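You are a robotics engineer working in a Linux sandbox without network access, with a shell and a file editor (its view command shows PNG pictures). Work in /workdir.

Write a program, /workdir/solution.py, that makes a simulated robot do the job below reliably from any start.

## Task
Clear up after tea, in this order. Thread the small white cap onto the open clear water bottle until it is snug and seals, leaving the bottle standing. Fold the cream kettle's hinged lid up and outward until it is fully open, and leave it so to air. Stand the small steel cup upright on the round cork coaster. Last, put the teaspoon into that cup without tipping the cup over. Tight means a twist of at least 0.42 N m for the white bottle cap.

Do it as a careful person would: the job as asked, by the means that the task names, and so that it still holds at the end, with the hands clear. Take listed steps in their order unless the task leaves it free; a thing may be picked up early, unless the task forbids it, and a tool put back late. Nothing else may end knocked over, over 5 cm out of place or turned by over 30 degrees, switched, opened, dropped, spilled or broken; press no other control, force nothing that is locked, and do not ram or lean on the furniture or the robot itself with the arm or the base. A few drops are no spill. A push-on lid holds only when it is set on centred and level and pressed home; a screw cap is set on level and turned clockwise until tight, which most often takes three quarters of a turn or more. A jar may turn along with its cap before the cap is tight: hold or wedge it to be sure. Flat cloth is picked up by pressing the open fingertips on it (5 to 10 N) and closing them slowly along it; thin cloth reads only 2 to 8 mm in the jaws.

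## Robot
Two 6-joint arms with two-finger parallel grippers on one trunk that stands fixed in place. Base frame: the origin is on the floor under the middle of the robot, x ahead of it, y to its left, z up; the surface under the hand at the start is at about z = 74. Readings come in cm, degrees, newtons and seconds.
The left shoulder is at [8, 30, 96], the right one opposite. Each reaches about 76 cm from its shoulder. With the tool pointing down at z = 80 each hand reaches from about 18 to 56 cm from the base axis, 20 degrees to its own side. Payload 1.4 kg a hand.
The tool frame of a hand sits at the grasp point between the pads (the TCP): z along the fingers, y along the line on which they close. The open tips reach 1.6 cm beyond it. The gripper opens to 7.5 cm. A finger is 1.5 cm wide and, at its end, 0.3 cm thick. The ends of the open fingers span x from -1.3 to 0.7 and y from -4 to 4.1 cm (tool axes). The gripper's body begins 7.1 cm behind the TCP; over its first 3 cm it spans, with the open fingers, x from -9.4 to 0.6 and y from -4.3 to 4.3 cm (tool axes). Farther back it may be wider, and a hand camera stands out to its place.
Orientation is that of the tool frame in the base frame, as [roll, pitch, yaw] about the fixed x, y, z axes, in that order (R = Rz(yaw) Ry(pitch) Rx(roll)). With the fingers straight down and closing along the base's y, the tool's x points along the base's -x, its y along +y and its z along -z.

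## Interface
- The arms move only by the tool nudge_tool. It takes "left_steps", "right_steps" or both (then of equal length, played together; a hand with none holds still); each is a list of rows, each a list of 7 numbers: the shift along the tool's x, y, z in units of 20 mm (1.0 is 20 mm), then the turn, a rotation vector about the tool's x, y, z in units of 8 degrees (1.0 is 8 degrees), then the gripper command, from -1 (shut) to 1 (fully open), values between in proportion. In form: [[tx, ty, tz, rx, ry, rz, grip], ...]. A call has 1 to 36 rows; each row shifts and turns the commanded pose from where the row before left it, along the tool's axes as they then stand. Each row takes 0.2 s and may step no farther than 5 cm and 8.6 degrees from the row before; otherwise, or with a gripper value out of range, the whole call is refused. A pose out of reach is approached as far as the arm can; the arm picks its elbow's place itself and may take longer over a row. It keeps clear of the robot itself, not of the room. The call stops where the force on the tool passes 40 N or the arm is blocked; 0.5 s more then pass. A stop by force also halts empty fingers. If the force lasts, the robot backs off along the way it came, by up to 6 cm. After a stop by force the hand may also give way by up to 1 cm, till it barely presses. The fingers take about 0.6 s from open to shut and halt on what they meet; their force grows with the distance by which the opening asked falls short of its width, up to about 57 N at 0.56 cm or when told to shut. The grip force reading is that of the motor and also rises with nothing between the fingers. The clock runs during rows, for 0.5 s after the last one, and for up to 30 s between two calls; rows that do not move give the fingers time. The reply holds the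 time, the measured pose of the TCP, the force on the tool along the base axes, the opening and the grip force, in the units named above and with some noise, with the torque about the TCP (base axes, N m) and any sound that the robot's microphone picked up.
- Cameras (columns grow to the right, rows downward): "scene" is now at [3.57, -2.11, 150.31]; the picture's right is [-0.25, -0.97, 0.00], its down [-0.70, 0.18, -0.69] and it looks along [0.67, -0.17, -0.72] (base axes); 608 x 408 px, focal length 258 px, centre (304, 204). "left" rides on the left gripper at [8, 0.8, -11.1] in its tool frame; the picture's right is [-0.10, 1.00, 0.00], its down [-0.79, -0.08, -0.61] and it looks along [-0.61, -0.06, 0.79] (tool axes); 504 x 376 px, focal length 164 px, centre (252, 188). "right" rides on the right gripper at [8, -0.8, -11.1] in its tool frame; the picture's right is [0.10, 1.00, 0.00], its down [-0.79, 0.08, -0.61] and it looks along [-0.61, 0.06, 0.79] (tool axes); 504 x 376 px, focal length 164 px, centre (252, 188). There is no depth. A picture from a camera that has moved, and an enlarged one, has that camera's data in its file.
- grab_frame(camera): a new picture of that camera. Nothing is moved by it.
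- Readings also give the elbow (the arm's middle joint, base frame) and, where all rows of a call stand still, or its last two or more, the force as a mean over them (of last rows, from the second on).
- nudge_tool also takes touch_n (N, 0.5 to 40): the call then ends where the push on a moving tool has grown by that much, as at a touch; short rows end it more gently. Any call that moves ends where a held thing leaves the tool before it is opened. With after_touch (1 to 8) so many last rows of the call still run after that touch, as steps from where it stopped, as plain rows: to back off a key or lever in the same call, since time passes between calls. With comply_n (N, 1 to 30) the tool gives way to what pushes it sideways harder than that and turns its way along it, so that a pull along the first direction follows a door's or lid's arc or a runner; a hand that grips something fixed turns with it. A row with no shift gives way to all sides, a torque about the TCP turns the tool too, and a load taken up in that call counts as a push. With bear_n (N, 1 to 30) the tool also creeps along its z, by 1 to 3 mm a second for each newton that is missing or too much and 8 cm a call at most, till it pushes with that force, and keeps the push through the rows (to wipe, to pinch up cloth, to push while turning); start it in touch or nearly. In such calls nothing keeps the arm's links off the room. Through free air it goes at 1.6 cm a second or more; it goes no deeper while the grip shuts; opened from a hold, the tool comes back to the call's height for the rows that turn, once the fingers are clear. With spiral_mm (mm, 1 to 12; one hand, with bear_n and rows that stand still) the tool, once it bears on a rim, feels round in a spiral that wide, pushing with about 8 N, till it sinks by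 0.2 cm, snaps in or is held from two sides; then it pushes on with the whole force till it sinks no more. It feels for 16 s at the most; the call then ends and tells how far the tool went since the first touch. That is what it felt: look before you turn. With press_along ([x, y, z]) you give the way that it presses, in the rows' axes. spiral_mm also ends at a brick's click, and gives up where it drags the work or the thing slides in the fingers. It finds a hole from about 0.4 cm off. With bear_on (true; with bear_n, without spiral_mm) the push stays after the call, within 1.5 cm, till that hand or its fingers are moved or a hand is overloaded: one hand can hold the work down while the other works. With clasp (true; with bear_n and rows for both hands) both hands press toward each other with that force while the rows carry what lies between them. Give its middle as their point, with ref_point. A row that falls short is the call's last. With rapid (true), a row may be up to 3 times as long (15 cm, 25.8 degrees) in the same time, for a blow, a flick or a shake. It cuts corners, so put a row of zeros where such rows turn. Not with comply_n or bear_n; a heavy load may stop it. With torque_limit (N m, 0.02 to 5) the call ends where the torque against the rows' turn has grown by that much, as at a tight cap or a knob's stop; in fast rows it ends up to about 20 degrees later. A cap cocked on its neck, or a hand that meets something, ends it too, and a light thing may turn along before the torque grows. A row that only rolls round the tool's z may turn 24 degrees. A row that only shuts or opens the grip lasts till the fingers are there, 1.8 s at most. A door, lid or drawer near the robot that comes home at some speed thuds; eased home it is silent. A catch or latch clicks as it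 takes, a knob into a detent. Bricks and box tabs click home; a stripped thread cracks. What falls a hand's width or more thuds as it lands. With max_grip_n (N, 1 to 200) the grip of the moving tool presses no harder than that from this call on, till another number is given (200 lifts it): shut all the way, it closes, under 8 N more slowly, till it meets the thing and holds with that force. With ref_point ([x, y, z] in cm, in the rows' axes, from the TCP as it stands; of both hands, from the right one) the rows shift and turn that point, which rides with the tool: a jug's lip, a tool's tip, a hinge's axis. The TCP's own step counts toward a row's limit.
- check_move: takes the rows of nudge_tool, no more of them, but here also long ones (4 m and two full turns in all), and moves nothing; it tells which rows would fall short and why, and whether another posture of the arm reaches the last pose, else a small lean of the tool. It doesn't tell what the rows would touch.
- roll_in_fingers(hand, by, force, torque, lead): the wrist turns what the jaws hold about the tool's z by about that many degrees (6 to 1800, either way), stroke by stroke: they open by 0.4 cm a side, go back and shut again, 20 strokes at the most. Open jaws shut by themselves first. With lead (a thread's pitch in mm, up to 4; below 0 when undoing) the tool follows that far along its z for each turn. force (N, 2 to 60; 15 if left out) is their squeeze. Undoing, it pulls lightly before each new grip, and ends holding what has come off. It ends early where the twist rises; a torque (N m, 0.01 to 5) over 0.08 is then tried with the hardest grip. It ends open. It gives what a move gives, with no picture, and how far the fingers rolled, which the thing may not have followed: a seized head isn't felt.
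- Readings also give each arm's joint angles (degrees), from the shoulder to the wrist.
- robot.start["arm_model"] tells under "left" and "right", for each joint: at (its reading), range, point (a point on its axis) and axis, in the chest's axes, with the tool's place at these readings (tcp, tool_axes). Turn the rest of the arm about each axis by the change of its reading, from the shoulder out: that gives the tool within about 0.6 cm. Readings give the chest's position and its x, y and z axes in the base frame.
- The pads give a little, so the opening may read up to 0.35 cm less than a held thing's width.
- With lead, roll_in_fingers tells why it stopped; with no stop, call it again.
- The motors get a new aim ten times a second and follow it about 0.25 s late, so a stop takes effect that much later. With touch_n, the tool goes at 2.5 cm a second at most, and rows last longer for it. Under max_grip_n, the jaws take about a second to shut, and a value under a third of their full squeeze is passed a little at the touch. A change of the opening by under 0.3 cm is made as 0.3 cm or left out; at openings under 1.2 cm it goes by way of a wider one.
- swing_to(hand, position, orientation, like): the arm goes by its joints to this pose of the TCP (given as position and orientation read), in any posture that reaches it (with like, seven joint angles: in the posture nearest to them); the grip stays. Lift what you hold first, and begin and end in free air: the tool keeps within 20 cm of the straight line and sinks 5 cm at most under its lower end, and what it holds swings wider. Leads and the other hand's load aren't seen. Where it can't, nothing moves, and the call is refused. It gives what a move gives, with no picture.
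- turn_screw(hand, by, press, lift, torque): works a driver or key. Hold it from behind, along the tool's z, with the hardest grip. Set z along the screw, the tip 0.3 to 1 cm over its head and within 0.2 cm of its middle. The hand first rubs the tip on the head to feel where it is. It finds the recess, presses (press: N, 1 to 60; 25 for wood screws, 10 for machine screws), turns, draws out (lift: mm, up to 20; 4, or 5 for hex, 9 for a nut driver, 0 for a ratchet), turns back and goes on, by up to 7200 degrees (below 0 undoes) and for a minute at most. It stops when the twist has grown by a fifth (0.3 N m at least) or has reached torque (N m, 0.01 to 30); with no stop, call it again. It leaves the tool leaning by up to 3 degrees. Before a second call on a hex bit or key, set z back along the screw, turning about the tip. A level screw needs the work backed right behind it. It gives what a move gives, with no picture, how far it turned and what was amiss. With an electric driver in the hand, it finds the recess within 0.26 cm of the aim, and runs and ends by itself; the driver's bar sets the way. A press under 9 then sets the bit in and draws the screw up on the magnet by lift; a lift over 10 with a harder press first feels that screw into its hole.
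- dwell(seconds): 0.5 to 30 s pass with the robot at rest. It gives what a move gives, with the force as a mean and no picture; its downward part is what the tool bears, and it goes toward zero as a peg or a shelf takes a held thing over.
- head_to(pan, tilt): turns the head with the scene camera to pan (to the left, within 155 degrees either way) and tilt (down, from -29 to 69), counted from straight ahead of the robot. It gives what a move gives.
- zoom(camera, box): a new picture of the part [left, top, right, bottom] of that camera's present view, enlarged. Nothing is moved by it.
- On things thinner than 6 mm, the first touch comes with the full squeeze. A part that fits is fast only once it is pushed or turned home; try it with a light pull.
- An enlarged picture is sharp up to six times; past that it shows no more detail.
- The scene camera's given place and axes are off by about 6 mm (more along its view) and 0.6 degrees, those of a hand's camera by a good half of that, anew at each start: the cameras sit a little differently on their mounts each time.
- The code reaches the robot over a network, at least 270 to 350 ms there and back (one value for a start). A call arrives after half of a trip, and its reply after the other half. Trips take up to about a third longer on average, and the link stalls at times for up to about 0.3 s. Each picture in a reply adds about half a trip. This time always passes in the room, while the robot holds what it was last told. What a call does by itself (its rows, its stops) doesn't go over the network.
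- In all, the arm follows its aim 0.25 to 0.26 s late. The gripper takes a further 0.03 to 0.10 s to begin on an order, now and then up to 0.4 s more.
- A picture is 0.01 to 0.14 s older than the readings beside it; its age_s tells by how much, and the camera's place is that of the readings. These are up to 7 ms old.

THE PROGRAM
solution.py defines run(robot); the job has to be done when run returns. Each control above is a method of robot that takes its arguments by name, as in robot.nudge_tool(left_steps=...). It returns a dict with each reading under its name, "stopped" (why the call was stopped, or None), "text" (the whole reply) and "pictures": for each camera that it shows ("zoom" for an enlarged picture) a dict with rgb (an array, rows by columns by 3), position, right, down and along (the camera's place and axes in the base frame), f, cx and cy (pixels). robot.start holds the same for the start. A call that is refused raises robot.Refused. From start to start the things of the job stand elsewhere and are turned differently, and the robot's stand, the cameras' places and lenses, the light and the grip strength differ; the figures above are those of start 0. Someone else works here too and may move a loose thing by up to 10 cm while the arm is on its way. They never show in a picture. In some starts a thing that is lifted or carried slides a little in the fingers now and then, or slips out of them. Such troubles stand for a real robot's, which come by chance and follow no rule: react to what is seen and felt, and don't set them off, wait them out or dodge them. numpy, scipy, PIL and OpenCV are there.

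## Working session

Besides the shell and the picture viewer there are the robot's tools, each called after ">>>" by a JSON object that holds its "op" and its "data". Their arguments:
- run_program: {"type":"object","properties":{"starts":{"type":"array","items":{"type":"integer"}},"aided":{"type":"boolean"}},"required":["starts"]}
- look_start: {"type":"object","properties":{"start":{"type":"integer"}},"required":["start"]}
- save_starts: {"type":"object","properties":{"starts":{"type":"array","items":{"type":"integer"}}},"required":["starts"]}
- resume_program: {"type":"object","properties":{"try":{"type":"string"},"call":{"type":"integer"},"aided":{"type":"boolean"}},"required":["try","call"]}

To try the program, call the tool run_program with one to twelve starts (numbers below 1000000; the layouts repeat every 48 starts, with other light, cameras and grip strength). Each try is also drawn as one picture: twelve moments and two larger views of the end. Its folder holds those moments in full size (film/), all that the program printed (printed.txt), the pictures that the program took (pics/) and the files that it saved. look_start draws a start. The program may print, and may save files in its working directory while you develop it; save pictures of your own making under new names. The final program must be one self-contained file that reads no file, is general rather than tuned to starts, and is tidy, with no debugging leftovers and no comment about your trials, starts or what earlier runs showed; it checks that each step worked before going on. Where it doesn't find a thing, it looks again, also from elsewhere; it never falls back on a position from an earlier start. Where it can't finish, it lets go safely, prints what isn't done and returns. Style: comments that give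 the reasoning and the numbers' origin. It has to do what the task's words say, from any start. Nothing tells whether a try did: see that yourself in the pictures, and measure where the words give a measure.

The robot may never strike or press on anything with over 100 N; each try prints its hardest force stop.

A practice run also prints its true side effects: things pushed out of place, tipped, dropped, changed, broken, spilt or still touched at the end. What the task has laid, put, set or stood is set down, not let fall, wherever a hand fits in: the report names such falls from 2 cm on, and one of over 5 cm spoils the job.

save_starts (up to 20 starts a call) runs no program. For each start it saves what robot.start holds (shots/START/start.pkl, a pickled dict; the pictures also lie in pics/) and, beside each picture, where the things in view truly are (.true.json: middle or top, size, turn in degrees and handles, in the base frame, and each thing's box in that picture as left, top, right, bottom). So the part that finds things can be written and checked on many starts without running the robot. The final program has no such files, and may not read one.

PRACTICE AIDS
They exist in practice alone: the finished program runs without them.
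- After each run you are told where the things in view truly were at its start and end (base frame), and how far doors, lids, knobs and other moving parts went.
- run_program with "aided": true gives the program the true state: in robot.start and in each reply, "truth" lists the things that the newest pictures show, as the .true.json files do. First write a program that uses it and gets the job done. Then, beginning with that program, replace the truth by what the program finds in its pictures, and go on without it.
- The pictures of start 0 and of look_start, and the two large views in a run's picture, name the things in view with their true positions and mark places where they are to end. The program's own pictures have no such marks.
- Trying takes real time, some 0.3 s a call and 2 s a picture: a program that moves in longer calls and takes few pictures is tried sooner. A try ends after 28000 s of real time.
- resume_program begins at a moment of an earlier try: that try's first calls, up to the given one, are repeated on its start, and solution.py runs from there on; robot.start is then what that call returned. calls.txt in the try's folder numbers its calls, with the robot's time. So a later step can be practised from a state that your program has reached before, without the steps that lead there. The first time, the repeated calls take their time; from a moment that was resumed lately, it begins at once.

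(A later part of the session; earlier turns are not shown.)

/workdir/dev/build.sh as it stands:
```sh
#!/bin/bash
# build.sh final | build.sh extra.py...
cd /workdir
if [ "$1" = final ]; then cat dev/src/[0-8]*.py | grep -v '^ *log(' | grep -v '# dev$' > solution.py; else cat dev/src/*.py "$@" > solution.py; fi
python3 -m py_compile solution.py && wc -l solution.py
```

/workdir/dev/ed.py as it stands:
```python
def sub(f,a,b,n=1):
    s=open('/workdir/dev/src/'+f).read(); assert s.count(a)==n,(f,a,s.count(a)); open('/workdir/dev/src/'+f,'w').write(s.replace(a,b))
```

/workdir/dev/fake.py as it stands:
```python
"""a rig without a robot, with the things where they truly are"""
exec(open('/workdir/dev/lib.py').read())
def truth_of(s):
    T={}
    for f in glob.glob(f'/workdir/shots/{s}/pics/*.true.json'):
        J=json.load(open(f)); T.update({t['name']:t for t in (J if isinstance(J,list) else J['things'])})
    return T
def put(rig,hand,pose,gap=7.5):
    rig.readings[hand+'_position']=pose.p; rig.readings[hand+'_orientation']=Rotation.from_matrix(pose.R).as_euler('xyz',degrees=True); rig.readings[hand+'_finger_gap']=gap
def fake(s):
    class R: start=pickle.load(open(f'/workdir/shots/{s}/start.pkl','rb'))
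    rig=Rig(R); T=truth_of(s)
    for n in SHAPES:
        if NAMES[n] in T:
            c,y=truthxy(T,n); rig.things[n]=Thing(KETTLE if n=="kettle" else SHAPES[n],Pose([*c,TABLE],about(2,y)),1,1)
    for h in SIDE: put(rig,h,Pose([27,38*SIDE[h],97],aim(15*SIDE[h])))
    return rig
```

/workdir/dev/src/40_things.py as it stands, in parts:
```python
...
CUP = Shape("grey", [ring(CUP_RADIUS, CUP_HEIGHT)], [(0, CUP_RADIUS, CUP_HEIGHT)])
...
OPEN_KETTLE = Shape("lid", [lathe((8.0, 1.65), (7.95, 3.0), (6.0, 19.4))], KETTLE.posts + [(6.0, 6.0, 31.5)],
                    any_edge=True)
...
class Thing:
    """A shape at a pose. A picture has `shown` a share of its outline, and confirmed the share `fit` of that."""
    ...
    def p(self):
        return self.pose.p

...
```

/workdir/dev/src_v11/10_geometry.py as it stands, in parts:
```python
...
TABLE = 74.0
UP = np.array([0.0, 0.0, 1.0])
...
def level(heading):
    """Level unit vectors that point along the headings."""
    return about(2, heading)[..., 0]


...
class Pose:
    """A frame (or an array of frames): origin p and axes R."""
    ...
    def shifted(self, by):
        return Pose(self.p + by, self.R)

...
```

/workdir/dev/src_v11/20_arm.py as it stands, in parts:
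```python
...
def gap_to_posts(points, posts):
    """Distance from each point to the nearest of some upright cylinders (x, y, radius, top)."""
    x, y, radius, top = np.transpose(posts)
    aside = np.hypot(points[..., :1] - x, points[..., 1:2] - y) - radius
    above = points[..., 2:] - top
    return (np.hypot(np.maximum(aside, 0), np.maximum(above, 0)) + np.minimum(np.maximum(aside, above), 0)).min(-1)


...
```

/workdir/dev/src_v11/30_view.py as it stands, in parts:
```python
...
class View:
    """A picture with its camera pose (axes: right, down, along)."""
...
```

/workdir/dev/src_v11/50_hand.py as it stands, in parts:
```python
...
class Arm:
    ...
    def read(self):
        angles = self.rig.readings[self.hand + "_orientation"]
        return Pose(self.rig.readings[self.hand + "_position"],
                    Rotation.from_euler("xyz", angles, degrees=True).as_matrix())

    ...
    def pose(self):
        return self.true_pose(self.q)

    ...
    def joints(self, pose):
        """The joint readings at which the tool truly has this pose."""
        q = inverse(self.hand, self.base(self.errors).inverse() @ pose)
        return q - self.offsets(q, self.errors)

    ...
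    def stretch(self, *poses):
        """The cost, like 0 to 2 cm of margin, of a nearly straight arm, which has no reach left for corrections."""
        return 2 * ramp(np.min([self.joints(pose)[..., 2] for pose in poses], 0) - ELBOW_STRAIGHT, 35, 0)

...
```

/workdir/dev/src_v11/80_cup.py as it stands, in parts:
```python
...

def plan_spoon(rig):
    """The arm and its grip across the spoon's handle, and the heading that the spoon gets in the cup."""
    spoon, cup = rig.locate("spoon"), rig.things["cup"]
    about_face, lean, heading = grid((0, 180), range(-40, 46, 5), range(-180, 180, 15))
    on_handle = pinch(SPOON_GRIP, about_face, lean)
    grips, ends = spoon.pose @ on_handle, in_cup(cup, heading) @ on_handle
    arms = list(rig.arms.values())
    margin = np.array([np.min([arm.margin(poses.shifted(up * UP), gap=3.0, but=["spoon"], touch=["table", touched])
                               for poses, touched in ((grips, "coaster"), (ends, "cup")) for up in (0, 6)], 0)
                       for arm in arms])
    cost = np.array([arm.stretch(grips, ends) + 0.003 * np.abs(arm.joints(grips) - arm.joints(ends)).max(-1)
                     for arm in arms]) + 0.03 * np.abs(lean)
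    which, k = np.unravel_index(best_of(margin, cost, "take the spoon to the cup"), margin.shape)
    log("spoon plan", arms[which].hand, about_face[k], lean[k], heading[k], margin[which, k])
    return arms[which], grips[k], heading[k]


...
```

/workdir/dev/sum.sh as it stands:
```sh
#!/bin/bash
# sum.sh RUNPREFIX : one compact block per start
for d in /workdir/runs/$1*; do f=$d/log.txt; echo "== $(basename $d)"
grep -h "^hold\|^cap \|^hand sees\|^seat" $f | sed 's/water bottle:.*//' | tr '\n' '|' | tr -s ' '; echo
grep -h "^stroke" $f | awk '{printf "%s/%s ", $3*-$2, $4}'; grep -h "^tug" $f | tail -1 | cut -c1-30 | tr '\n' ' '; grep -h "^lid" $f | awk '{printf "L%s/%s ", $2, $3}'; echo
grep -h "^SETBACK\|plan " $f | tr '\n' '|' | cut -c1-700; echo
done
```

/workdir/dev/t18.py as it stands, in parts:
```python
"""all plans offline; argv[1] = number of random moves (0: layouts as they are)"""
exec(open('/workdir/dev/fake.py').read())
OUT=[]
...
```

>>> {"op": "run_program", "data": {"starts": [165,210,213,198,212,223]}}

```text
start 165: the program ran to its end; ended at 468 s after 295 calls; force stops 0; side effects: none; picture: runs/053_start165/film.png
truly, at the start (base frame, cm): water bottle middle [44.6, 7.3, 82.9], turned 152.0 degrees; kettle lid middle [64.6, 8.1, 93.9], turned to -0.0 degrees (shut 0.0, open 82.0); steel cup middle [59.2, -20.6, 76.6], turned -69.0 degrees; coaster middle [50.3, -3.2, 74.3], turned -55.0 degrees; teaspoon middle [33.9, -6.5, 74.7], turned -58.0 degrees; white bottle cap middle [38.9, 19.1, 74.8], turned -135.0 degrees; wipe pack lid middle [37.5, 53.8, 79.0], turned to -0.0 degrees (shut 0.0, open 150.0); wet wipe pack middle [37.4, 53.7, 76.6], turned 157.0 degrees; steel flask middle [63.0, 52.9, 84.6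], turned 105.0 degrees; kettle middle [66.6, 10.0, 83.8], turned 45.0 degrees; blue bottle cap middle [76.2, 32.2, 89.8], turned -135.0 degrees; frosted bottle middle [76.2, 32.2, 82.1], turned -135.0 degrees; white strainer collar middle [55.5, 64.5, 75.8], turned -135.0 degrees; crumpled wipe middle [48.7, 71.2, 74.8], its own corners [[51.7, 77.5, 74.5], [43.8, 73.5, 75.0], [44.7, 64.2, 74.9], [55.6, 76.0, 74.3]], 51% lying open
truly, at the end (base frame, cm): water bottle middle [45.1, 7.4, 82.9], turned 151.0 degrees; kettle lid middle [67.9, 11.5, 99.6], turned to 82.0 degrees (shut 0.0, open 82.0); steel cup middle [50.0, -3.3, 77.2], turned -38.0 degrees; coaster middle [50.3, -3.2, 74.3], turned -55.0 degrees; teaspoon middle [50.5, -0.3, 79.5], turned -108.0 degrees; wipe pack lid middle [37.5, 53.8, 79.0], turned to -0.0 degrees (shut 0.0, open 150.0); wet wipe pack middle [37.4, 53.7, 76.6], turned 157.0 degrees; white bottle cap middle [45.1, 7.4, 91.3], turned 147.0 degrees; steel flask middle [63.0, 52.9, 84.6], turned 105.0 degrees; white strainer collar middle [55.5, 64.5, 75.8], turned -135.0 degrees
truly, parts that move: kettle lid turns from 0 (shut) to 82 (open) degrees: -0 at the start, -0 to 82 on the way, 82 at the end; wipe pack lid turns from 0 (shut) to 150 (open) degrees: -0 at the start, -0 to -0 on the way, -0 at the end; kettle switch turns from 0 (shut) to 14 (open) degrees: -0 at the start, -0 to -0 on the way, 0 at the end
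All is done.

start 210: the program ran to its end; ended at 517 s after 335 calls; force stops 0; side effects: none; picture: runs/053_start210/film.png
truly, at the start (base frame, cm): water bottle middle [54.4, 11.1, 82.9], turned -65.0 degrees; kettle lid middle [72.6, -9.9, 93.9], turned to -0.0 degrees (shut 0.0, open 82.0); steel cup middle [57.0, -30.0, 76.6], turned -120.0 degrees; coaster middle [54.2, -13.9, 74.3], turned 81.0 degrees; teaspoon middle [37.7, -5.7, 74.7], turned 166.0 degrees; white bottle cap middle [62.3, 16.0, 74.8], turned -180.0 degrees; wipe pack lid middle [74.5, 36.5, 79.0], turned to -0.0 degrees (shut 0.0, open 150.0); battery middle [60.5, -56.0, 74.5], turned 90.0 degrees; wet wipe pack middle [74.5, 36.5, 76.6], turned 112.0 degrees; battery middle [63.0, -56.0, 74.5], turned -100.0 degrees; kettle middle [75.4, -10.0, 83.8], turned 0.0 degrees; kettle switch middle [77.8, -19.7, 76.2], turned to -0.0 degrees (shut 0.0, open 14.0); used battery box middle [58.0, -65.5, 76.2], turned -180.0 degrees; drying cloth middle [77.9, -42.2, 74.1], its own corners [[88.5, -26.3, 74.2], [62.9, -31.3, 74.5], [67.7, -57.2, 74.1], [93.2, -52.1, 74.3]], 100% lying open
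truly, at the end (base frame, cm): water bottle middle [54.8, 11.7, 82.9], turned -64.0 degrees; kettle lid middle [77.6, -10.2, 99.6], turned to 81.9 degrees (shut 0.0, open 82.0); steel cup middle [53.7, -13.9, 77.2], turned -117.0 degrees; coaster middle [54.2, -13.9, 74.3], turned 81.0 degrees; teaspoon middle [56.1, -15.6, 79.4], turned 146.0 degrees; white bottle cap middle [54.8, 11.7, 91.3], turned -167.0 degrees; battery middle [60.5, -56.0, 74.5], turned 90.0 degrees
truly, parts that move: kettle lid turns from 0 (shut) to 82 (open) degrees: -0 at the start, -0 to 82 on the way, 81.9 at the end; wipe pack lid turns from 0 (shut) to 150 (open) degrees: -0 at the start, -0 to -0 on the way, -0 at the end; kettle switch turns from 0 (shut) to 14 (open) degrees: -0 at the start, -0 to -0 on the way, 0 at the end
All is done.

start 213: the program ran to its end; ended at 674 s after 450 calls; force stops 0; side effects: none; picture: runs/053_start213/film.png
truly, at the start (base frame, cm): water bottle middle [44.6, 7.3, 82.9], turned 152.0 degrees; kettle lid middle [64.6, 8.1, 93.9], turned to -0.0 degrees (shut 0.0, open 82.0); steel cup middle [59.2, -20.6, 76.6], turned -69.0 degrees; coaster middle [50.3, -3.2, 74.3], turned -55.0 degrees; teaspoon middle [33.9, -6.5, 74.7], turned -58.0 degrees; white bottle cap middle [38.9, 19.1, 74.8], turned -135.0 degrees; wipe pack lid middle [37.5, 53.8, 79.0], turned to -0.0 degrees (shut 0.0, open 150.0); wet wipe pack middle [37.4, 53.7, 76.6], turned 157.0 degrees; steel flask middle [63.0, 52.9, 84.6], turned 105.0 degrees; kettle middle [66.6, 10.0, 83.8], turned 45.0 degrees; blue bottle cap middle [76.2, 32.2, 89.8], turned -135.0 degrees; frosted bottle middle [76.2, 32.2, 82.1], turned -135.0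 degrees; white strainer collar middle [55.5, 64.5, 75.8], turned -135.0 degrees; crumpled wipe middle [48.7, 71.2, 74.8], its own corners [[51.7, 77.5, 74.5], [43.8, 73.5, 75.0], [44.7, 64.2, 74.9], [55.6, 76.0, 74.3]], 51% lying open
truly, at the end (base frame, cm): water bottle middle [45.4, 7.5, 82.9], turned 150.0 degrees; kettle lid middle [68.0, 11.5, 99.6], turned to 82.0 degrees (shut 0.0, open 82.0); steel cup middle [50.0, -2.5, 77.2], turned -42.0 degrees; coaster middle [50.3, -3.2, 74.3], turned -55.0 degrees; teaspoon middle [49.1, 0.5, 79.6], turned -89.0 degrees; wipe pack lid middle [37.5, 53.8, 79.0], turned to -0.0 degrees (shut 0.0, open 150.0); wet wipe pack middle [37.4, 53.7, 76.6], turned 157.0 degrees; white bottle cap middle [45.4, 7.5, 91.3], turned 148.0 degrees; steel flask middle [63.0, 52.9, 84.6], turned 105.0 degrees
truly, parts that move: kettle lid turns from 0 (shut) to 82 (open) degrees: -0 at the start, -0 to 82 on the way, 82 at the end; wipe pack lid turns from 0 (shut) to 150 (open) degrees: -0 at the start, -0 to -0 on the way, -0 at the end; kettle switch turns from 0 (shut) to 14 (open) degrees: -0 at the start, -0 to -0 on the way, 0 at the end
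Setback: the spoon isn't where it was.
Setback: the spoon isn't to be seen.
Setback: the spoon isn't to be seen.
All is done.

start 198: the program ran to its end; ended at 523 s after 340 calls; force stops 0; side effects: none; picture: runs/053_start198/film.png
truly, at the start (base frame, cm): water bottle middle [50.4, 15.0, 82.9], turned 48.0 degrees; kettle lid middle [72.0, -4.9, 93.9], turned to -0.0 degrees (shut 0.0, open 82.0); steel cup middle [46.6, -22.5, 76.6], turned -147.0 degrees; coaster middle [52.2, -4.0, 74.3], turned -121.0 degrees; teaspoon middle [33.8, -10.0, 74.7], turned 67.0 degrees; white bottle cap middle [61.7, 21.0, 74.8], turned -180.0 degrees; used battery box middle [63.0, -60.5, 76.2], turned -180.0 degrees; wipe pack lid middle [79.5, 41.5, 79.0], turned to -0.0 degrees (shut 0.0, open 150.0); kettle switch middle [77.2, -14.7, 76.2], turned to -0.0 degrees (shut 0.0, open 14.0); wet wipe pack middle [79.5, 41.5, 76.6], turned 112.0 degrees; kettle middle [74.8, -5.0, 83.8], turned 0.0 degrees
truly, at the end (base frame, cm): water bottle middle [50.8, 15.0, 82.9], turned 46.0 degrees; kettle lid middle [77.0, -5.0, 99.6], turned to 81.8 degrees (shut 0.0, open 82.0); steel cup middle [52.2, -4.1, 77.2], turned -145.0 degrees; coaster middle [52.2, -4.0, 74.3], turned -121.0 degrees; teaspoon middle [54.5, -5.8, 79.4], turned 141.0 degrees; white bottle cap middle [50.8, 15.0, 91.3], turned 115.0 degrees
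truly, parts that move: kettle lid turns from 0 (shut) to 82 (open) degrees: -0 at the start, -0 to 82 on the way, 81.8 at the end; wipe pack lid turns from 0 (shut) to 150 (open) degrees: -0 at the start, -0 to -0 on the way, -0 at the end; kettle switch turns from 0 (shut) to 14 (open) degrees: -0 at the start, -0 to -0 on the way, 0 at the end
Setback: the spoon isn't where it was.
All is done.

start 212: the program ran to its end; ended at 462 s after 314 calls; force stops 0; side effects: none; picture: runs/053_start212/film.png
truly, at the start (base frame, cm): water bottle middle [46.3, -0.1, 82.9], turned 60.0 degrees; kettle lid middle [61.4, -9.9, 93.9], turned to -0.0 degrees (shut 0.0, open 82.0); steel cup middle [52.8, -35.9, 76.6], turned 29.0 degrees; coaster middle [44.5, -12.8, 74.3], turned -112.0 degrees; teaspoon middle [33.4, -16.0, 74.7], turned 90.0 degrees; white bottle cap middle [51.1, 16.0, 74.8], turned -180.0 degrees; kettle switch middle [66.6, -19.7, 76.2], turned to -0.0 degrees (shut 0.0, open 14.0); kettle middle [64.2, -10.0, 83.8], turned 0.0 degrees; battery middle [65.5, -56.0, 74.5], turned 90.0 degrees; battery middle [68.0, -56.0, 74.5], turned -100.0 degrees; wipe pack lid middle [79.5, 36.5, 79.0], turned to -0.0 degrees (shut 0.0, open 150.0); wet wipe pack middle [79.5, 36.5, 76.6], turned 112.0 degrees; used battery box middle [63.0, -65.5, 76.2], turned -180.0 degrees
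truly, at the end (base frame, cm): water bottle middle [46.6, 0.2, 82.9], turned 56.0 degrees; kettle lid middle [66.6, -10.1, 99.6], turned to 81.8 degrees (shut 0.0, open 82.0); steel cup middle [44.0, -13.0, 77.2], turned 25.0 degrees; coaster middle [44.5, -12.8, 74.3], turned -112.0 degrees; teaspoon middle [46.4, -15.4, 79.7], turned 135.0 degrees; white bottle cap middle [46.6, 0.2, 91.3], turned 74.0 degrees
truly, parts that move: kettle lid turns from 0 (shut) to 82 (open) degrees: -0 at the start, -0 to 82 on the way, 81.8 at the end; kettle switch turns from 0 (shut) to 14 (open) degrees: -0 at the start, -0 to -0 on the way, 0 at the end; wipe pack lid turns from 0 (shut) to 150 (open) degrees: -0 at the start, -0 to -0 on the way, -0 at the end
All is done.

start 223: the program ran to its end; ended at 487 s after 323 calls; force stops 0; side effects: none; picture: runs/053_start223/film.png
truly, at the start (base frame, cm): water bottle middle [49.2, 10.6, 82.9], turned -122.0 degrees; kettle lid middle [67.8, -4.9, 93.9], turned to -0.0 degrees (shut 0.0, open 82.0); steel cup middle [55.9, -26.3, 76.6], turned -172.0 degrees; coaster middle [53.2, -11.2, 74.3], turned 3.0 degrees; teaspoon middle [37.3, -6.0, 74.7], turned 55.0 degrees; white bottle cap middle [57.5, 21.0, 74.8], turned -180.0 degrees; battery middle [60.5, -51.0, 74.5], turned 90.0 degrees; wipe pack lid middle [74.5, 41.5, 79.0], turned to -0.0 degrees (shut 0.0, open 150.0); used battery box middle [58.0, -60.5, 76.2], turned -180.0 degrees; wet wipe pack middle [74.5, 41.5, 76.6], turned 112.0 degrees; kettle switch middle [73.0, -14.7, 76.2], turned to -0.0 degrees (shut 0.0, open 14.0); kettle middle [70.6, -5.0, 83.8], turned 0.0 degrees; drying cloth middle [77.9, -37.2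, 74.1], its own corners [[88.5, -21.3, 74.2], [62.9, -26.3, 74.5], [67.7, -52.2, 74.1], [93.2, -47.1, 74.3]], 100% lying open
truly, at the end (base frame, cm): water bottle middle [49.5, 10.9, 82.9], turned -127.0 degrees; kettle lid middle [72.7, -5.1, 99.6], turned to 81.9 degrees (shut 0.0, open 82.0); steel cup middle [53.2, -11.5, 77.2], turned -173.0 degrees; coaster middle [53.2, -11.2, 74.3], turned 3.0 degrees; teaspoon middle [55.0, -13.9, 79.5], turned 117.0 degrees; white bottle cap middle [49.5, 10.9, 91.3], turned 121.0 degrees; battery middle [60.5, -51.0, 74.5], turned 90.0 degrees; used battery box middle [58.0, -60.5, 76.2], turned -180.0 degrees; battery middle [63.0, -51.0, 74.5], turned -100.0 degrees
truly, parts that move: kettle lid turns from 0 (shut) to 82 (open) degrees: -0 at the start, -0 to 82 on the way, 81.9 at the end; wipe pack lid turns from 0 (shut) to 150 (open) degrees: -0 at the start, -0 to -0 on the way, -0 at the end; kettle switch turns from 0 (shut) to 14 (open) degrees: -0 at the start, -0 to -0 on the way, 0 at the end
Setback: the cup isn't where it was.
All is done.
```

```bash
cd /workdir && cp -r dev/src dev/src_v12 && dev/sum.sh 053 && grep -v "^  " runs/053_start213/log.txt | sed -n '/STEP put the spoon/,$p' | cut -c1-170 | head -80; grep -h "kettle turn" runs/053*/log.txt; cat dev/pick.py
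```

```text
== 053_start165
hold 86.0 91.0 12.7 1.35 -1.0 cap [ 10. 10. 30. -90.]|hand sees bottle [-0.36 0.15 -0.5 ] [ 0.16 -0.11 -0. ] 0.81 0.63 |seat 60 [ 0.07 0.08 -0.97]|hold the kettle down right 45.0 86.0 0.84|
119.74/0.14 119.61/0.1 119.61/0.06 85.25/0.74 4.3/0.85 tug 16.0 3.36 2.24 None L64.0/0.28 L64.0/0.28 L82.0/0.85 L82.0/0.85 L82.0/0.86 
cup plan right -75.0 0.0 -1.0 30.0 2.85|spoon plan right 180.0 0.0 -105.0 2.04|

== 053_start198
hold 62.0 91.0 12.7 1.49 -0.8 cap [-10. 25. 35. -90.]|hand sees bottle [-0.34 0.24 0.71] [ 0.01 -0.12 0. ] 0.85 0.82 |seat 120 [ 0.13 -0.03 -0.93]|hold the kettle down left -45.0 78.0 0.79|
125.24/0.08 124/0.07 124.6/0.11 73.67/0.73 5/0.81 tug 26.0 4.23 2.14 None L78.0/0.29 L78.0/0.28 L84.0/0.92 L84.0/0.92 L84.0/0.92 L84.0/0.92 
cup plan right -45.0 0.0 -1.0 0.0 2.85|spoon plan right 0.0 0.0 135.0 2.48|SETBACK the spoon isn't where it was|spoon plan right 0.0 0.0 135.0 2.47|

== 053_start210
hold 102.0 91.0 12.7 1.33 0.34 cap [-80. 45. 30. -90.]|hand sees bottle [-0.44 0.21 0.29] [ 0.46 -0.19 0. ] 0.67 0.65 |seat 480 [ 0.35 0.3 -0.05]|seat 60 [-0.23 -0.02 -0.83]|hold the kettle down left -45.0 78.0 0.58|
119.39/0.11 119.68/0.1 119.35/0.04 83.58/0.74 4.87/0.87 tug 22.0 3.96 2.18 None L62.0/0.35 L62.0/0.35 L82.0/0.91 L82.0/0.91 L82.0/0.91 
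cup plan right -60.0 0.0 -1.0 0.0 2.85|spoon plan right 180.0 0.0 150.0 3.1|

== 053_start212
hold 70.0 85.0 11.4 0.95 -0.3 cap [ 0. 30. -20. -100.]|hand sees bottle [-0.4 0.23 0.11] [ 0.05 -0.4 -0. ] 0.79 0.87 |seat 240 [-0.04 0.25 -0.71]|hold the kettle down left -75.0 78.0 0.66|
80.13/0.12 79.58/0.15 78.58/0.03 79.48/0.11 79.53/0.08 50.93/0.72 4.34/0.86 tug 22.0 4.28 2.15 None L64.0/0.16 L64.0/0.16 L84.0/0.86 L84.0/0.87 L84.0/0.87 
cup plan right -30.0 0.0 -1.0 0.0 1.98|spoon plan right 180.0 0.0 135.0 2.8|

== 053_start213
hold 86.0 91.0 12.7 1.42 -1.0 cap [ 10. 10. 30. -90.]|hand sees bottle [-0.27 0.04 0.17] [ 0.37 -0.21 -0. ] 0.79 0.64 |seat 60 [-0.07 0.02 -0.84]|hold the kettle down right 45.0 86.0 0.84|
119.52/0.09 119.59/0.11 119.56/0.13 84.94/0.74 4.68/0.75 tug 16.0 2.78 2.25 None L76.0/0.29 L78.0/0.29 L84.0/0.87 L84.0/0.87 L84.0/0.86 L84.0/0.86 L84.0/0.87 L84.0/0.87 
cup plan right -75.0 0.0 -1.0 30.0 2.85|spoon plan right 180.0 0.0 -105.0 2.04|SETBACK the spoon isn't where it was|spoon plan right 0.0 0.0 -75.0 1.98|SETBACK the spoon isn't to be seen|SETBACK the spoon isn't to be seen|

== 053_start223
hold 78.0 91.0 12.7 1.49 -0.94 cap [ 0. 15. 35. -85.]|hand sees bottle [-0.75 0.31 0.22] [ 0.02 -0.07 0. ] 0.66 0.81 |seat 60 [-0. 0.12 -0.87]|hold the kettle down left -35.0 82.0 0.94|
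119.96/0.12 119.98/0.06 119.17/0.14 82.37/0.81 4.22/0.8 tug 16.0 3.92 2.13 None L80.0/0.23 L80.0/0.23 L82.0/0.9 L82.0/0.91 L82.0/0.9 L82.0/0.9 
cup plan right -45.0 0.0 -1.0 0.0 2.85|SETBACK the cup isn't where it was|cup plan right -30.0 0.0 -1.0 0.0 2.59|spoon plan right 0.0 0.0 120.0 2.42|

STEP put the spoon into the cup
spoon plan right 180.0 0.0 -105.0 2.04
again spoon right [34.06 -6.67 74.  ] [34.06 -6.67 74.  ] 0.0 1.0 
again spoon scene [34.06 -6.67 74.  ] [34.06 -6.67 74.  ] 0.0 0.03 
spot spoon right [34.06 -6.67 74.  ] 0.0 1.0 
SETBACK the spoon isn't where it was
spot kettle scene [64.73  7.82 74.  ] 0.96 0.84 
spot bottle scene [45.78  7.61 74.  ] 1.0 0.28 
spot coaster scene [50.58 -3.15 74.  ] 0.0 0.0 
spot spoon scene [34.06 -6.67 74.  ] 0.0 0.03 
spot cup scene [50.65 -3.25 74.6 ] 0.0 0.0 
spot kettle scene [64.73  7.82 74.  ] 0.95 0.88 
spot bottle scene [45.64  7.56 74.  ] 1.0 1.0 
spot coaster scene [50.59 -3.14 74.  ] 0.86 0.67 
spot spoon scene [34.06 -6.67 74.  ] 0.0 1.0 
found spoon scene [41.2  -8.56 74.  ] 0.74 1.0 
spot cup scene [50.65 -3.25 74.6 ] 1.0 1.0 
lid 84.0 0.86 
STEP put the spoon into the cup
spoon plan right 0.0 0.0 -75.0 1.98
again spoon right [41.2  -8.56 74.  ] [41.17 -8.4  74.  ] 0.86 1.0 
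again spoon right [41.17 -8.4  74.  ] [41.24 -8.44 74.  ] 0.83 1.0 
in hand spoon 0.72 [np.float64(1.0), np.float64(0.96)] 0.22 [-0.05  0.1  -0.05 -0.    0.55  0.  ] [41.4  -8.45 76.55] 
again cup right [50.65 -3.25 74.6 ] [50.65 -3.25 74.6 ] 0.0 0.0 
again cup scene [50.65 -3.25 74.6 ] [50.65 -3.27 74.6 ] 1.0 0.61 
in hand spoon 0.72 [np.float64(0.8), np.float64(0.86)] 0.2 [-0.07  0.13 -0.06 -0.    0.52  0.  ] [49.37  1.85 85.53] 
spot kettle scene [64.74  7.82 74.  ] 0.95 0.89 
spot bottle scene [45.64  7.56 74.  ] 0.99 1.0 
spot coaster scene [50.62 -3.25 74.  ] 0.98 0.5 
spot cup scene [50.48 -2.56 74.6 ] 1.0 0.79 
spot spoon scene [48.93 -4.17 74.6 ] 1.0 0.52 
lid 84.0 0.86 
handle -83.87 0.79 1.0 
STEP put the spoon into the cup
SETBACK the spoon isn't to be seen
spot kettle scene [64.73  7.82 74.  ] 0.96 0.89 
spot bottle scene [45.64  7.56 74.  ] 0.99 1.0 
spot coaster scene [50.58 -3.18 74.  ] 0.88 0.66 
spot cup scene [50.47 -2.53 74.6 ] 0.97 1.0 
spot kettle scene [64.73  7.82 74.  ] 0.96 0.89 
spot bottle scene [45.64  7.56 74.  ] 0.99 1.0 
spot coaster scene [50.58 -3.21 74.  ] 0.88 0.66 
spot cup scene [50.47 -2.53 74.6 ] 0.97 1.0 
lid 84.0 0.87 
handle -83.21 0.81 1.0 
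STEP put the spoon into the cup
SETBACK the spoon isn't to be seen
spot kettle scene [64.73  7.82 74.  ] 0.96 0.89 
spot bottle scene [45.64  7.56 74.  ] 0.99 1.0 
spot coaster scene [50.58 -3.22 74.  ] 0.89 0.66 
spot cup scene [50.47 -2.53 74.6 ] 0.97 1.0 
spot kettle scene [64.73  7.82 74.  ] 0.96 0.89 
spot bottle scene [45.64  7.56 74.  ] 0.99 1.0 
spot coaster scene [50.58 -3.23 74.  ] 0.9 0.66 
spot cup scene [50.47 -2.53 74.6 ] 0.97 1.0 
lid 84.0 0.87 
handle -84.39 0.83 1.0 
kettle turn 43.54 44.94 0.86
kettle turn 13.55 -0.14 0.91
kettle turn -1.43 0.39 1.0
kettle turn 2.51 -0.02 0.93
kettle turn 43.35 44.97 0.94
kettle turn 1.09 -0.18 0.96
"""pick.py 'run:expr' ... : montage of pictures for which expr (on r, by, cam, n) holds"""
exec(open('/workdir/dev/lib.py').read())
ims=[]
for arg in sys.argv[1:]:
    run,expr=arg.split(':',1); A=load(run)
    for r in A['rec']:
        if eval(expr,dict(r=r,by=r['by'],cam=r['cam'],n=r['n'],zoom=r['zoom'])):
            im=np.array(Image.open(r['file']).convert('RGB'))
            im=(im*(0.6+0.4*cv2.imdecode(r['seen'],0))[...,None]).astype(np.uint8)
            if 'draw' in r:
                for x in r['draw'][0]: cv2.circle(im,(int(x[0]),int(x[1])),1,(0,255,0),-1)
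                for x in r['draw'][1]: cv2.circle(im,(int(x[0]),int(x[1])),1,(0,120,255),-1)
            im=cv2.resize(im,(456,320),interpolation=cv2.INTER_AREA)
            cv2.putText(im,f"{run[-7:]} {r['n']} {r['cam']} {r.get('note','')}",(3,14),0,0.45,(255,255,0),1); ims.append(im)
mont(ims[:16],'/workdir/dev/v.png',4,456); print(len(ims))
```

View /workdir/runs/053_start213/film.png

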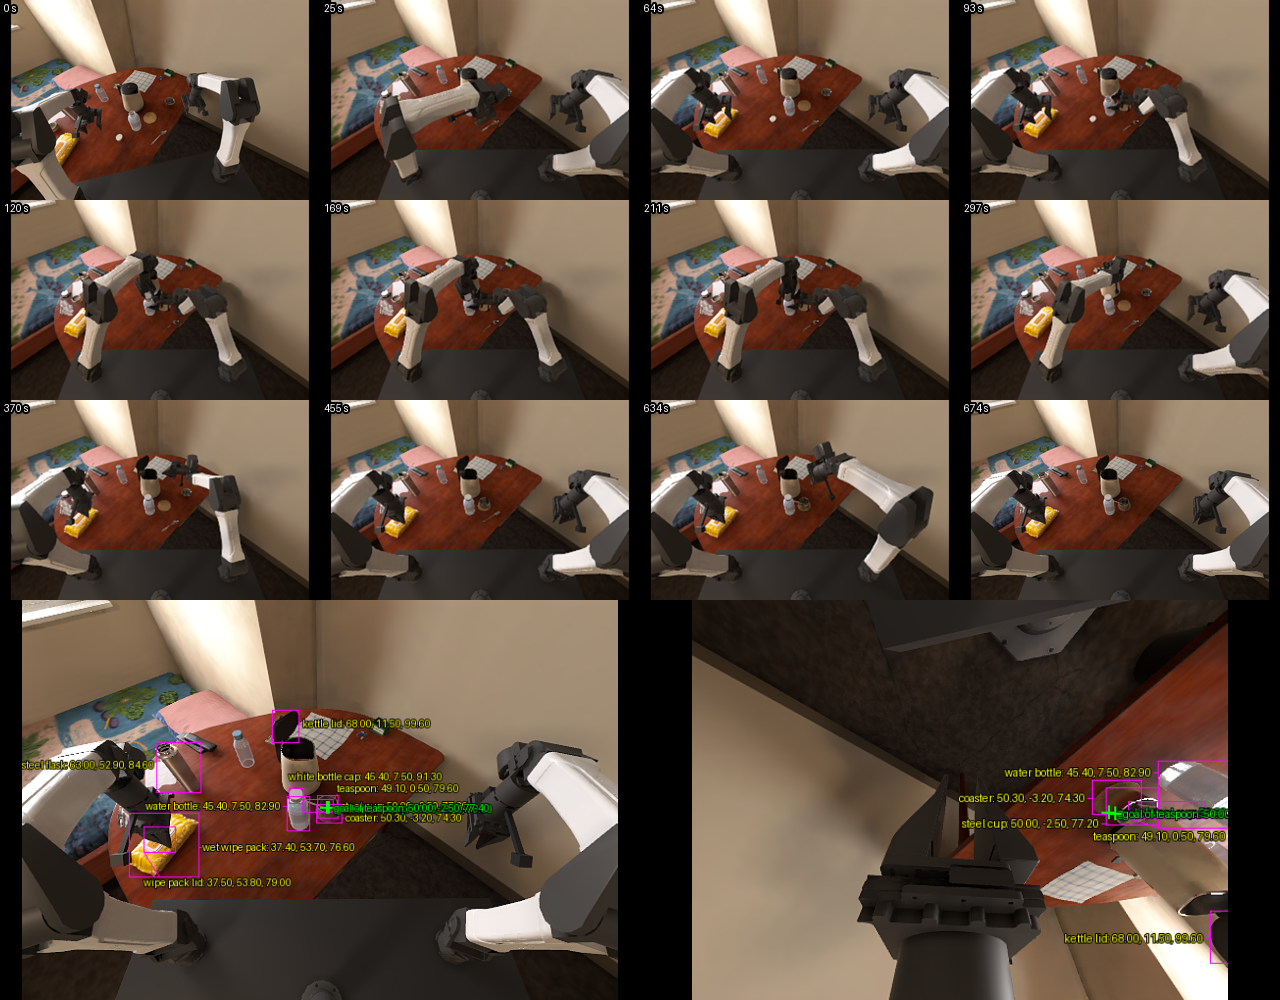

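```bash
cd /workdir && python3 dev/pick.py "053_start213:'is_in_cup' in by and n>300" "053_start213:'see_load' in by and n>300" "053_start165:'is_in_cup' in by and n>280" "053_start213:'search' in by and 'look' in by and n>270 and n<330"; grep -n "STEP put the spoon" runs/053_start213/log.txt; awk '/STEP put the spoon/{c++} c==2' runs/053_start213/log.txt | cut -c1-200 | head -50
```

```text
13
263:STEP put the spoon into the cup
284:STEP put the spoon into the cup
316:STEP put the spoon into the cup
340:STEP put the spoon into the cup
STEP put the spoon into the cup
spoon plan right 0.0 0.0 -75.0 1.98
  #304 463.9 r n=1 [ 26.92 -38.08  96.98] F [2.4, 0.2, 0.1] T [-0.01, -0.04, 0.01] g 3.05 0.0  
  #305 468.2 r n=17 [39.38 -5.63 81.83] F [-4.3, -3.0, 1.2] T [-0.03, 0.06, 0.07] g 3.05 0.2  
again spoon right [41.2  -8.56 74.  ] [41.17 -8.4  74.  ] 0.86 1.0 
  #308 470.7 r n=3 [39.18 -5.48 78.3 ] F [1.8, 0.9, 1.0] T [-0.04, 0.08, 0.0] g 3.05 0.1  
  #309 471.7 r n=1 [39.52 -5.38 78.29] F [-5.4, -2.4, 0.9] T [-0.04, -0.05, 0.01] g 3.05 0.1  
again spoon right [41.17 -8.4  74.  ] [41.24 -8.44 74.  ] 0.83 1.0 
  #312 474.6 r n=5 [39.27 -5.58 75.77] F [0.4, 1.1, 2.2] T [-0.1, -0.01, -0.04] g 3.05 0.0  
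  #313 475.6 r n=1 [39.2  -5.41 75.79] F [-4.7, -3.8, 3.5] T [0.01, -0.04, -0.03] g 3.04 0.2  
  #314 476.7 r n=1 [39.31 -5.56 75.78] F [0.3, 0.5, 2.8] T [-0.01, -0.1, -0.01] g 3.04 0.1  
  #315 478.7 r n=1 [39.43 -5.52 75.77] F [-0.6, -0.5, 2.7] T [-0.03, -0.03, 0.0] g 0.72 32.9 {'max_grip_n': 25} 
  #316 480.3 r n=4 [39.49 -5.54 78.28] F [4.8, 2.9, -3.9] T [-0.02, 0.0, -0.02] g 0.72 33.1  
in hand spoon 0.72 [np.float64(1.0), np.float64(0.96)] 0.22 [-0.05  0.1  -0.05 -0.    0.55  0.  ] [41.4  -8.45 76.55] 
  #318 483.8 r n=10 [48.75  3.15 89.31] F [-12.9, -3.7, -1.3] T [-0.05, -0.09, -0.04] g 0.72 33.0  
again cup right [50.65 -3.25 74.6 ] [50.65 -3.25 74.6 ] 0.0 0.0 
again cup scene [50.65 -3.25 74.6 ] [50.65 -3.27 74.6 ] 1.0 0.61 
in hand spoon 0.72 [np.float64(0.8), np.float64(0.86)] 0.2 [-0.07  0.13 -0.06 -0.    0.52  0.  ] [49.37  1.85 85.53] 
  #323 488.3 r n=5 [49.16  3.52 86.1 ] F [1.0, -0.2, 2.0] T [-0.06, 0.03, -0.02] g 0.16 25.8  
  #324 489.4 r n=1 [48.64  3.26 85.56] F [4.8, 0.9, 0.2] T [-0.01, 0.05, -0.03] g 0.16 25.3  
  #325 492.0 r n=9 [49.06  1.95 83.72] F [-3.1, -0.3, 1.2] T [-0.14, -0.06, -0.06] g 0.16 26.0  
  #326 493.1 r n=1 [49.04  1.95 83.68] F [-6.8, -1.2, 1.2] T [-0.11, -0.04, -0.05] g 0.16 25.9  
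  #327 494.3 r n=1 [49.03  1.95 83.67] F [-4.3, -0.3, 1.4] T [-0.03, -0.07, -0.04] g 2.48 0.0  
  #328 496.9 r n=8 [50.07 -2.56 88.32] F [-6.4, 0.0, -1.2] T [-0.07, -0.03, -0.06] g 2.48 0.0  
  #329 501.7 r n=20 [ 27.02 -37.92  97.24] F [3.6, -0.8, 1.0] T [0.02, -0.07, -0.07] g 2.48 0.0  
spot kettle scene [64.74  7.82 74.  ] 0.95 0.89 
spot bottle scene [45.64  7.56 74.  ] 0.99 1.0 
spot coaster scene [50.62 -3.25 74.  ] 0.98 0.5 
spot cup scene [50.48 -2.56 74.6 ] 1.0 0.79 
spot spoon scene [48.93 -4.17 74.6 ] 1.0 0.52 
lid 84.0 0.86 
handle -83.87 0.79 1.0 
```

View /workdir/dev/v.png

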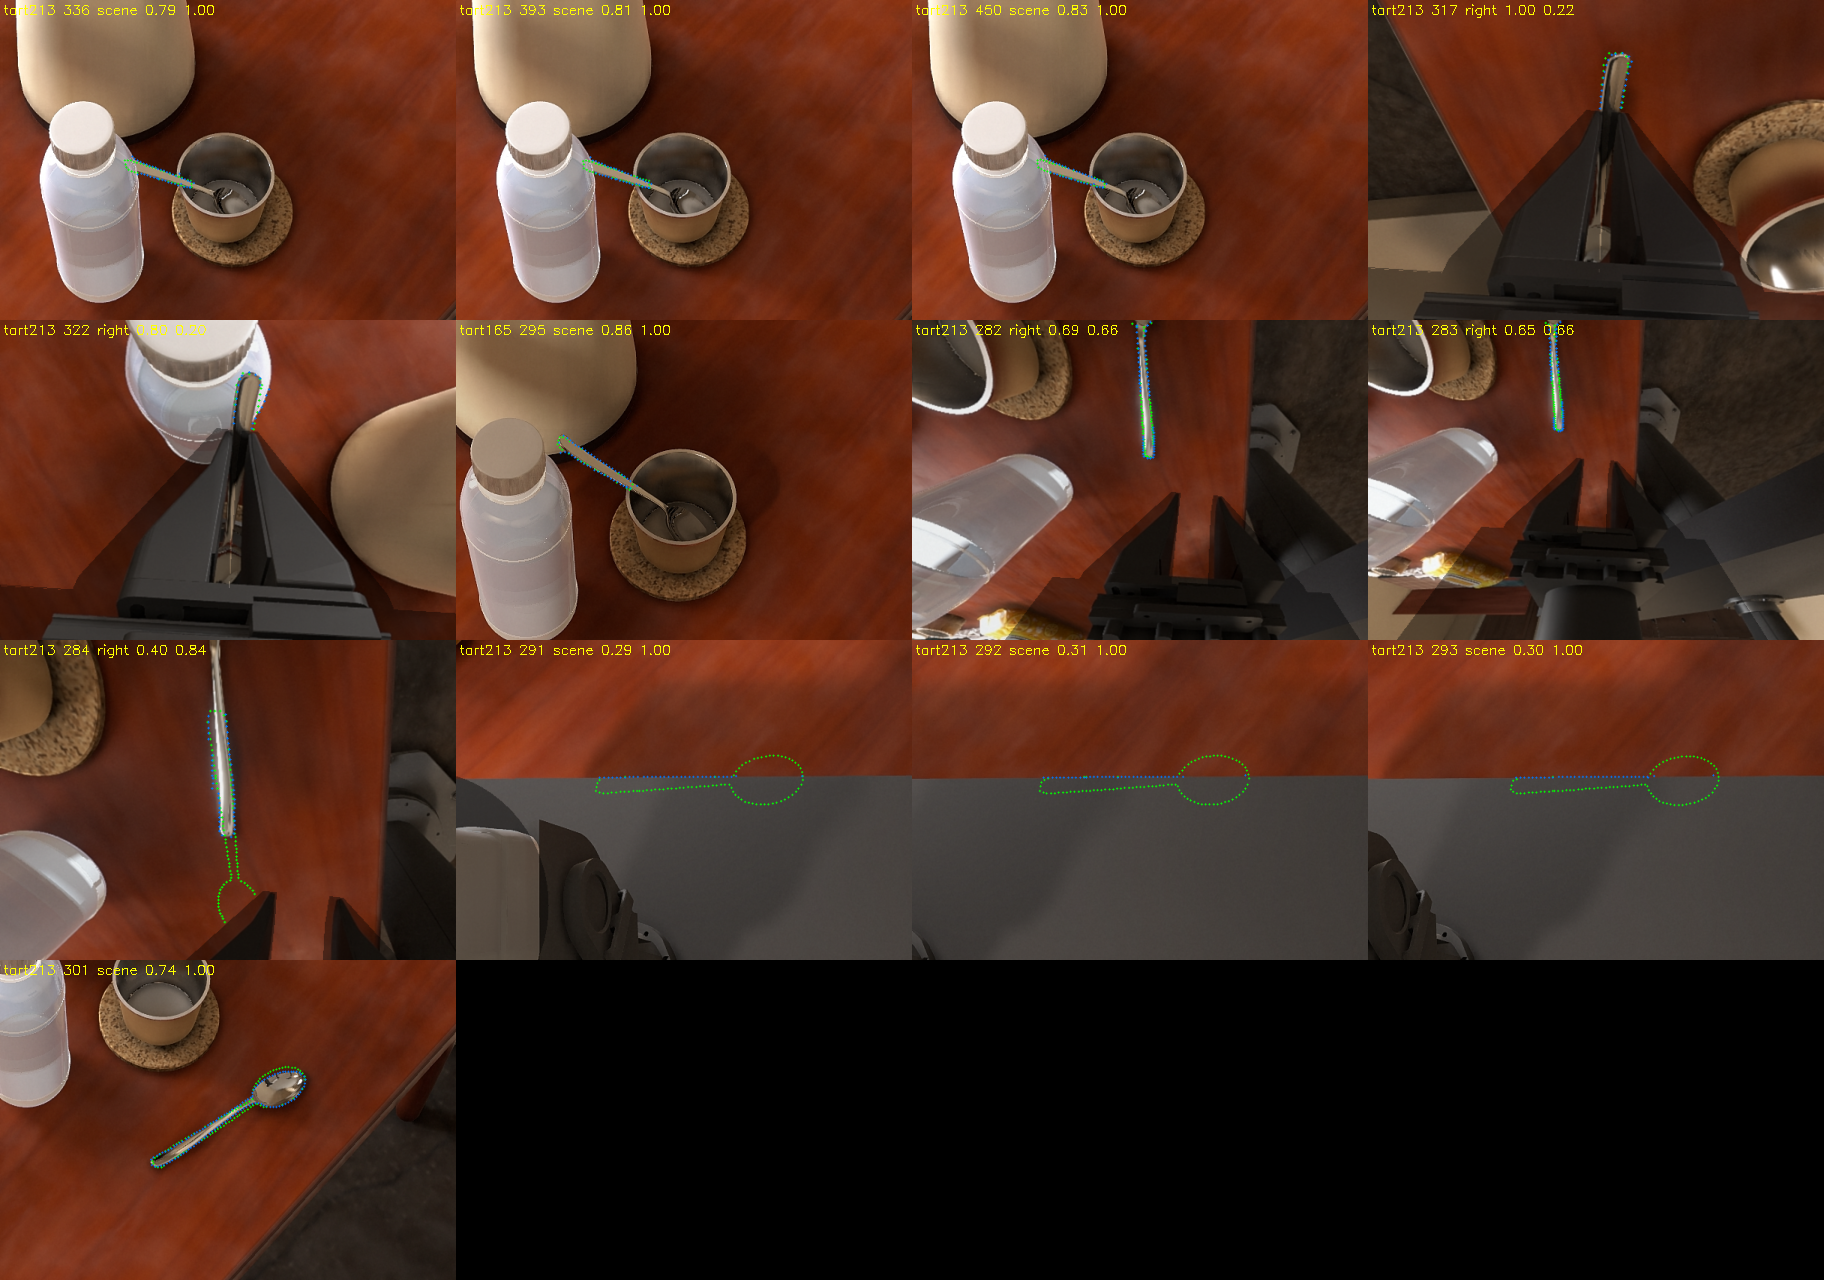

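```bash
cd /workdir && grep -h "^handle" runs/04[4-9]*/log.txt runs/05*/log.txt | awk '{print $3}' | sort -n | tr '\n' ' '; echo; cat > /tmp/e.py <<'EOF'
exec(open('dev/ed.py').read())
sub('80_cup.py','''    cost = np.array([arm.stretch(grips, ends) + 0.003 * np.abs(arm.joints(grips) - arm.joints(ends)).max(-1)
''','''    margin = np.minimum(margin, handle_room(rig, heading))
    cost = np.array([arm.stretch(grips, ends) + 0.003 * np.abs(arm.joints(grips) - arm.joints(ends)).max(-1)
''')
sub('80_cup.py','''def plan_spoon(rig):
''','''def handle_room(rig, heading):
    """The room for the handle's end, which comes down 9.5 cm from the cup's middle, and for the head's sight of it."""
    end = rig.things["cup"].p + 9.5 * (UP - level(heading))
    to_head = rig.whole["scene"].pose.p - end
    posts = [post for thing in rig.things.values() for post in thing.posts()]
    return np.min([gap_to_posts(end + share * to_head, posts) for share in np.linspace(0, 0.25, 6)], 0) - 1.0


def plan_spoon(rig):
''')
EOF
python3 dev/t18.py > /tmp/before.txt; python3 /tmp/e.py; python3 - <<'EOF'
s=open('/workdir/dev/fake.py').read()
if 'whole' not in s:
    s=s.replace("    return rig","    rig.whole['scene']=View(R.start['pictures']['scene'])\n    return rig")
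    open('/workdir/dev/fake.py','w').write(s)
EOF
python3 dev/t18.py > /tmp/after.txt; paste <(cut -d'|' -f4 /tmp/before.txt) <(cut -d'|' -f4 /tmp/after.txt) | nl -v0
```

```text
0.79 0.81 0.83 0.83 0.84 0.89 0.9 0.92 0.92 0.92 0.93 0.93 0.93 0.93 0.93 0.94 0.94 0.94 0.94 0.94 0.94 0.94 0.94 0.94 0.95 0.95 0.96 0.96 0.96 0.96 0.96 0.96 0.96 0.96 0.96 0.96 0.96 0.96 0.96 0.96 0.96 0.96 0.96 0.98 0.98 0.98 0.98 0.98 
     0	 left 180.0 25.0 -180.0 2.2 2.7	 right 0.0 30.0 135.0 2.2 2.7
     1	 right 180.0 0.0 -90.0 3.1 4.3	 right 180.0 0.0 -90.0 3.1 4.9
     2	 right 0.0 0.0 105.0 2.1 3.5	 right 0.0 0.0 105.0 2.1 3.9
     3	 right 180.0 0.0 150.0 3.1 2.9	 right 180.0 0.0 150.0 3.1 3.2
     4	 left 180.0 -5.0 75.0 2.0 3.9	 left 180.0 -5.0 75.0 2.0 4.0
     5	 left 180.0 0.0 90.0 2.5 2.4	 left 180.0 0.0 90.0 2.5 2.5
     6	 right 0.0 0.0 135.0 2.1 5.3	 right 0.0 0.0 135.0 2.1 5.4
     7	 right 180.0 0.0 -105.0 0.8 5.6	 right 180.0 0.0 -105.0 0.8 5.9
     8	 left 180.0 0.0 90.0 2.5 2.6	 left 180.0 0.0 90.0 2.5 2.7
     9	 left 180.0 0.0 105.0 3.0 3.0	 left 180.0 0.0 105.0 3.0 3.0
    10	 left 180.0 0.0 90.0 1.7 3.6	 left 180.0 0.0 90.0 1.7 3.7
    11	 left 180.0 0.0 90.0 3.1 3.2	 left 180.0 0.0 90.0 3.1 3.2
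    12	 right 180.0 0.0 -105.0 2.8 2.7	 right 180.0 0.0 -105.0 2.8 2.6
    13	 right 180.0 5.0 -120.0 1.7 4.9	 right 180.0 5.0 -120.0 1.7 4.9
    14	 right 0.0 5.0 150.0 2.6 4.8	 right 0.0 5.0 150.0 2.3 4.7
    15	 right 0.0 0.0 -60.0 3.0 6.1	 right 0.0 0.0 -60.0 3.0 5.5
    16	 right 180.0 0.0 -105.0 3.1 4.8	 right 180.0 0.0 -105.0 3.1 4.6
    17	 right 0.0 0.0 120.0 2.6 1.9	 right 0.0 0.0 120.0 2.6 1.7
    18	 right 180.0 0.0 150.0 3.1 5.0	 right 180.0 0.0 150.0 3.1 4.8
    19	 right 180.0 0.0 -90.0 1.2 4.3	 right 180.0 0.0 -90.0 1.2 4.0
    20	 right 180.0 0.0 120.0 2.4 2.5	 right 180.0 0.0 120.0 2.4 2.3
    21	 right 180.0 0.0 -105.0 2.1 3.4	 right 180.0 0.0 -180.0 2.4 3.1
    22	 right 180.0 0.0 -105.0 2.6 3.7	 right 180.0 0.0 -105.0 2.6 3.5
    23	 right 0.0 0.0 135.0 2.9 3.6	 right 0.0 0.0 135.0 2.9 3.6
    24	 left 180.0 0.0 165.0 3.1 4.3	 left 180.0 0.0 -180.0 2.0 3.9
    25	 right 180.0 0.0 120.0 2.1 2.6	 right 180.0 0.0 120.0 2.1 2.5
    26	 right 180.0 5.0 -105.0 2.9 2.4	 right 180.0 5.0 -105.0 2.9 1.9
    27	 right 0.0 0.0 105.0 3.0 4.2	 right 0.0 0.0 105.0 3.0 3.9
    28	 right 180.0 15.0 -105.0 2.1 1.8	 right 180.0 15.0 -105.0 2.1 1.7
    29	 right 180.0 0.0 -75.0 1.9 3.0	 right 180.0 0.0 -75.0 1.9 2.8
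    30	 right 180.0 0.0 -105.0 2.8 4.1	 right 180.0 0.0 -105.0 2.8 3.8
    31	 right 0.0 0.0 120.0 2.3 4.2	 right 0.0 0.0 120.0 2.3 3.9
    32	 right 180.0 25.0 -90.0 2.0 3.6	 right 180.0 25.0 -90.0 2.0 3.4
    33	 left 180.0 0.0 90.0 2.7 2.5	 left 180.0 0.0 90.0 2.7 2.4
    34	 left 180.0 0.0 105.0 2.6 5.2	 left 180.0 0.0 105.0 2.6 4.7
    35	 left 180.0 30.0 75.0 1.9 1.7	 left 180.0 30.0 75.0 1.9 1.5
```

```bash
cd /workdir && grep -l "uniform" dev/t*.py; cat > dev/t71.py <<'EOF'
"""spoon plans with the coaster or the spoon moved at random; with and without the handle's room"""
exec(open('/workdir/dev/fake.py').read())
OUT=[]
def log(*a): OUT.append(a)
rng=np.random.default_rng(1); real=handle_room; n=0; fails={'new':[], 'old':[]}
for s in range(36):
  for trial in range(4):
    rig=fake(s); rig.things.pop('cap'); rig.things['kettle'].shape=OPEN_KETTLE; rig.things.pop('cup')
    name=('coaster','spoon')[trial%2]; t=rig.things.pop(name); posts=[p for o in rig.things.values() for p in o.posts()]
    while True:
        new=Thing(t.shape,t.pose.shifted(rng.uniform(5,10)*level(rng.uniform(0,360))),1,1)
        if min(gap_to_posts(np.array([x,y,TABLE]),posts)-r for x,y,r,_ in new.posts())>1.0: break
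    rig.things[name]=new; rig.things['cup']=Thing(CUP,Pose(rig.things['coaster'].p+0.6*UP,np.eye(3)),1,1); n+=1
    for key,f in (('new',real),('old',lambda rig,h:9+0*h)):
        handle_room=f
        try: plan_spoon(rig); break
        except Setback: fails[key].append((s,name,new.p[:2].round(1).tolist()))
print(n,fails)
EOF
python3 dev/t71.py
```

```text
dev/t17.py
dev/t48.py
144 {'new': [(28, 'spoon', [33.1, 7.7]), (34, 'coaster', [43.7, -9.0])], 'old': [(28, 'spoon', [33.1, 7.7]), (34, 'coaster', [43.7, -9.0])]}
```

```bash
cd /workdir && dev/build.sh
```

```text
1870 solution.py
```

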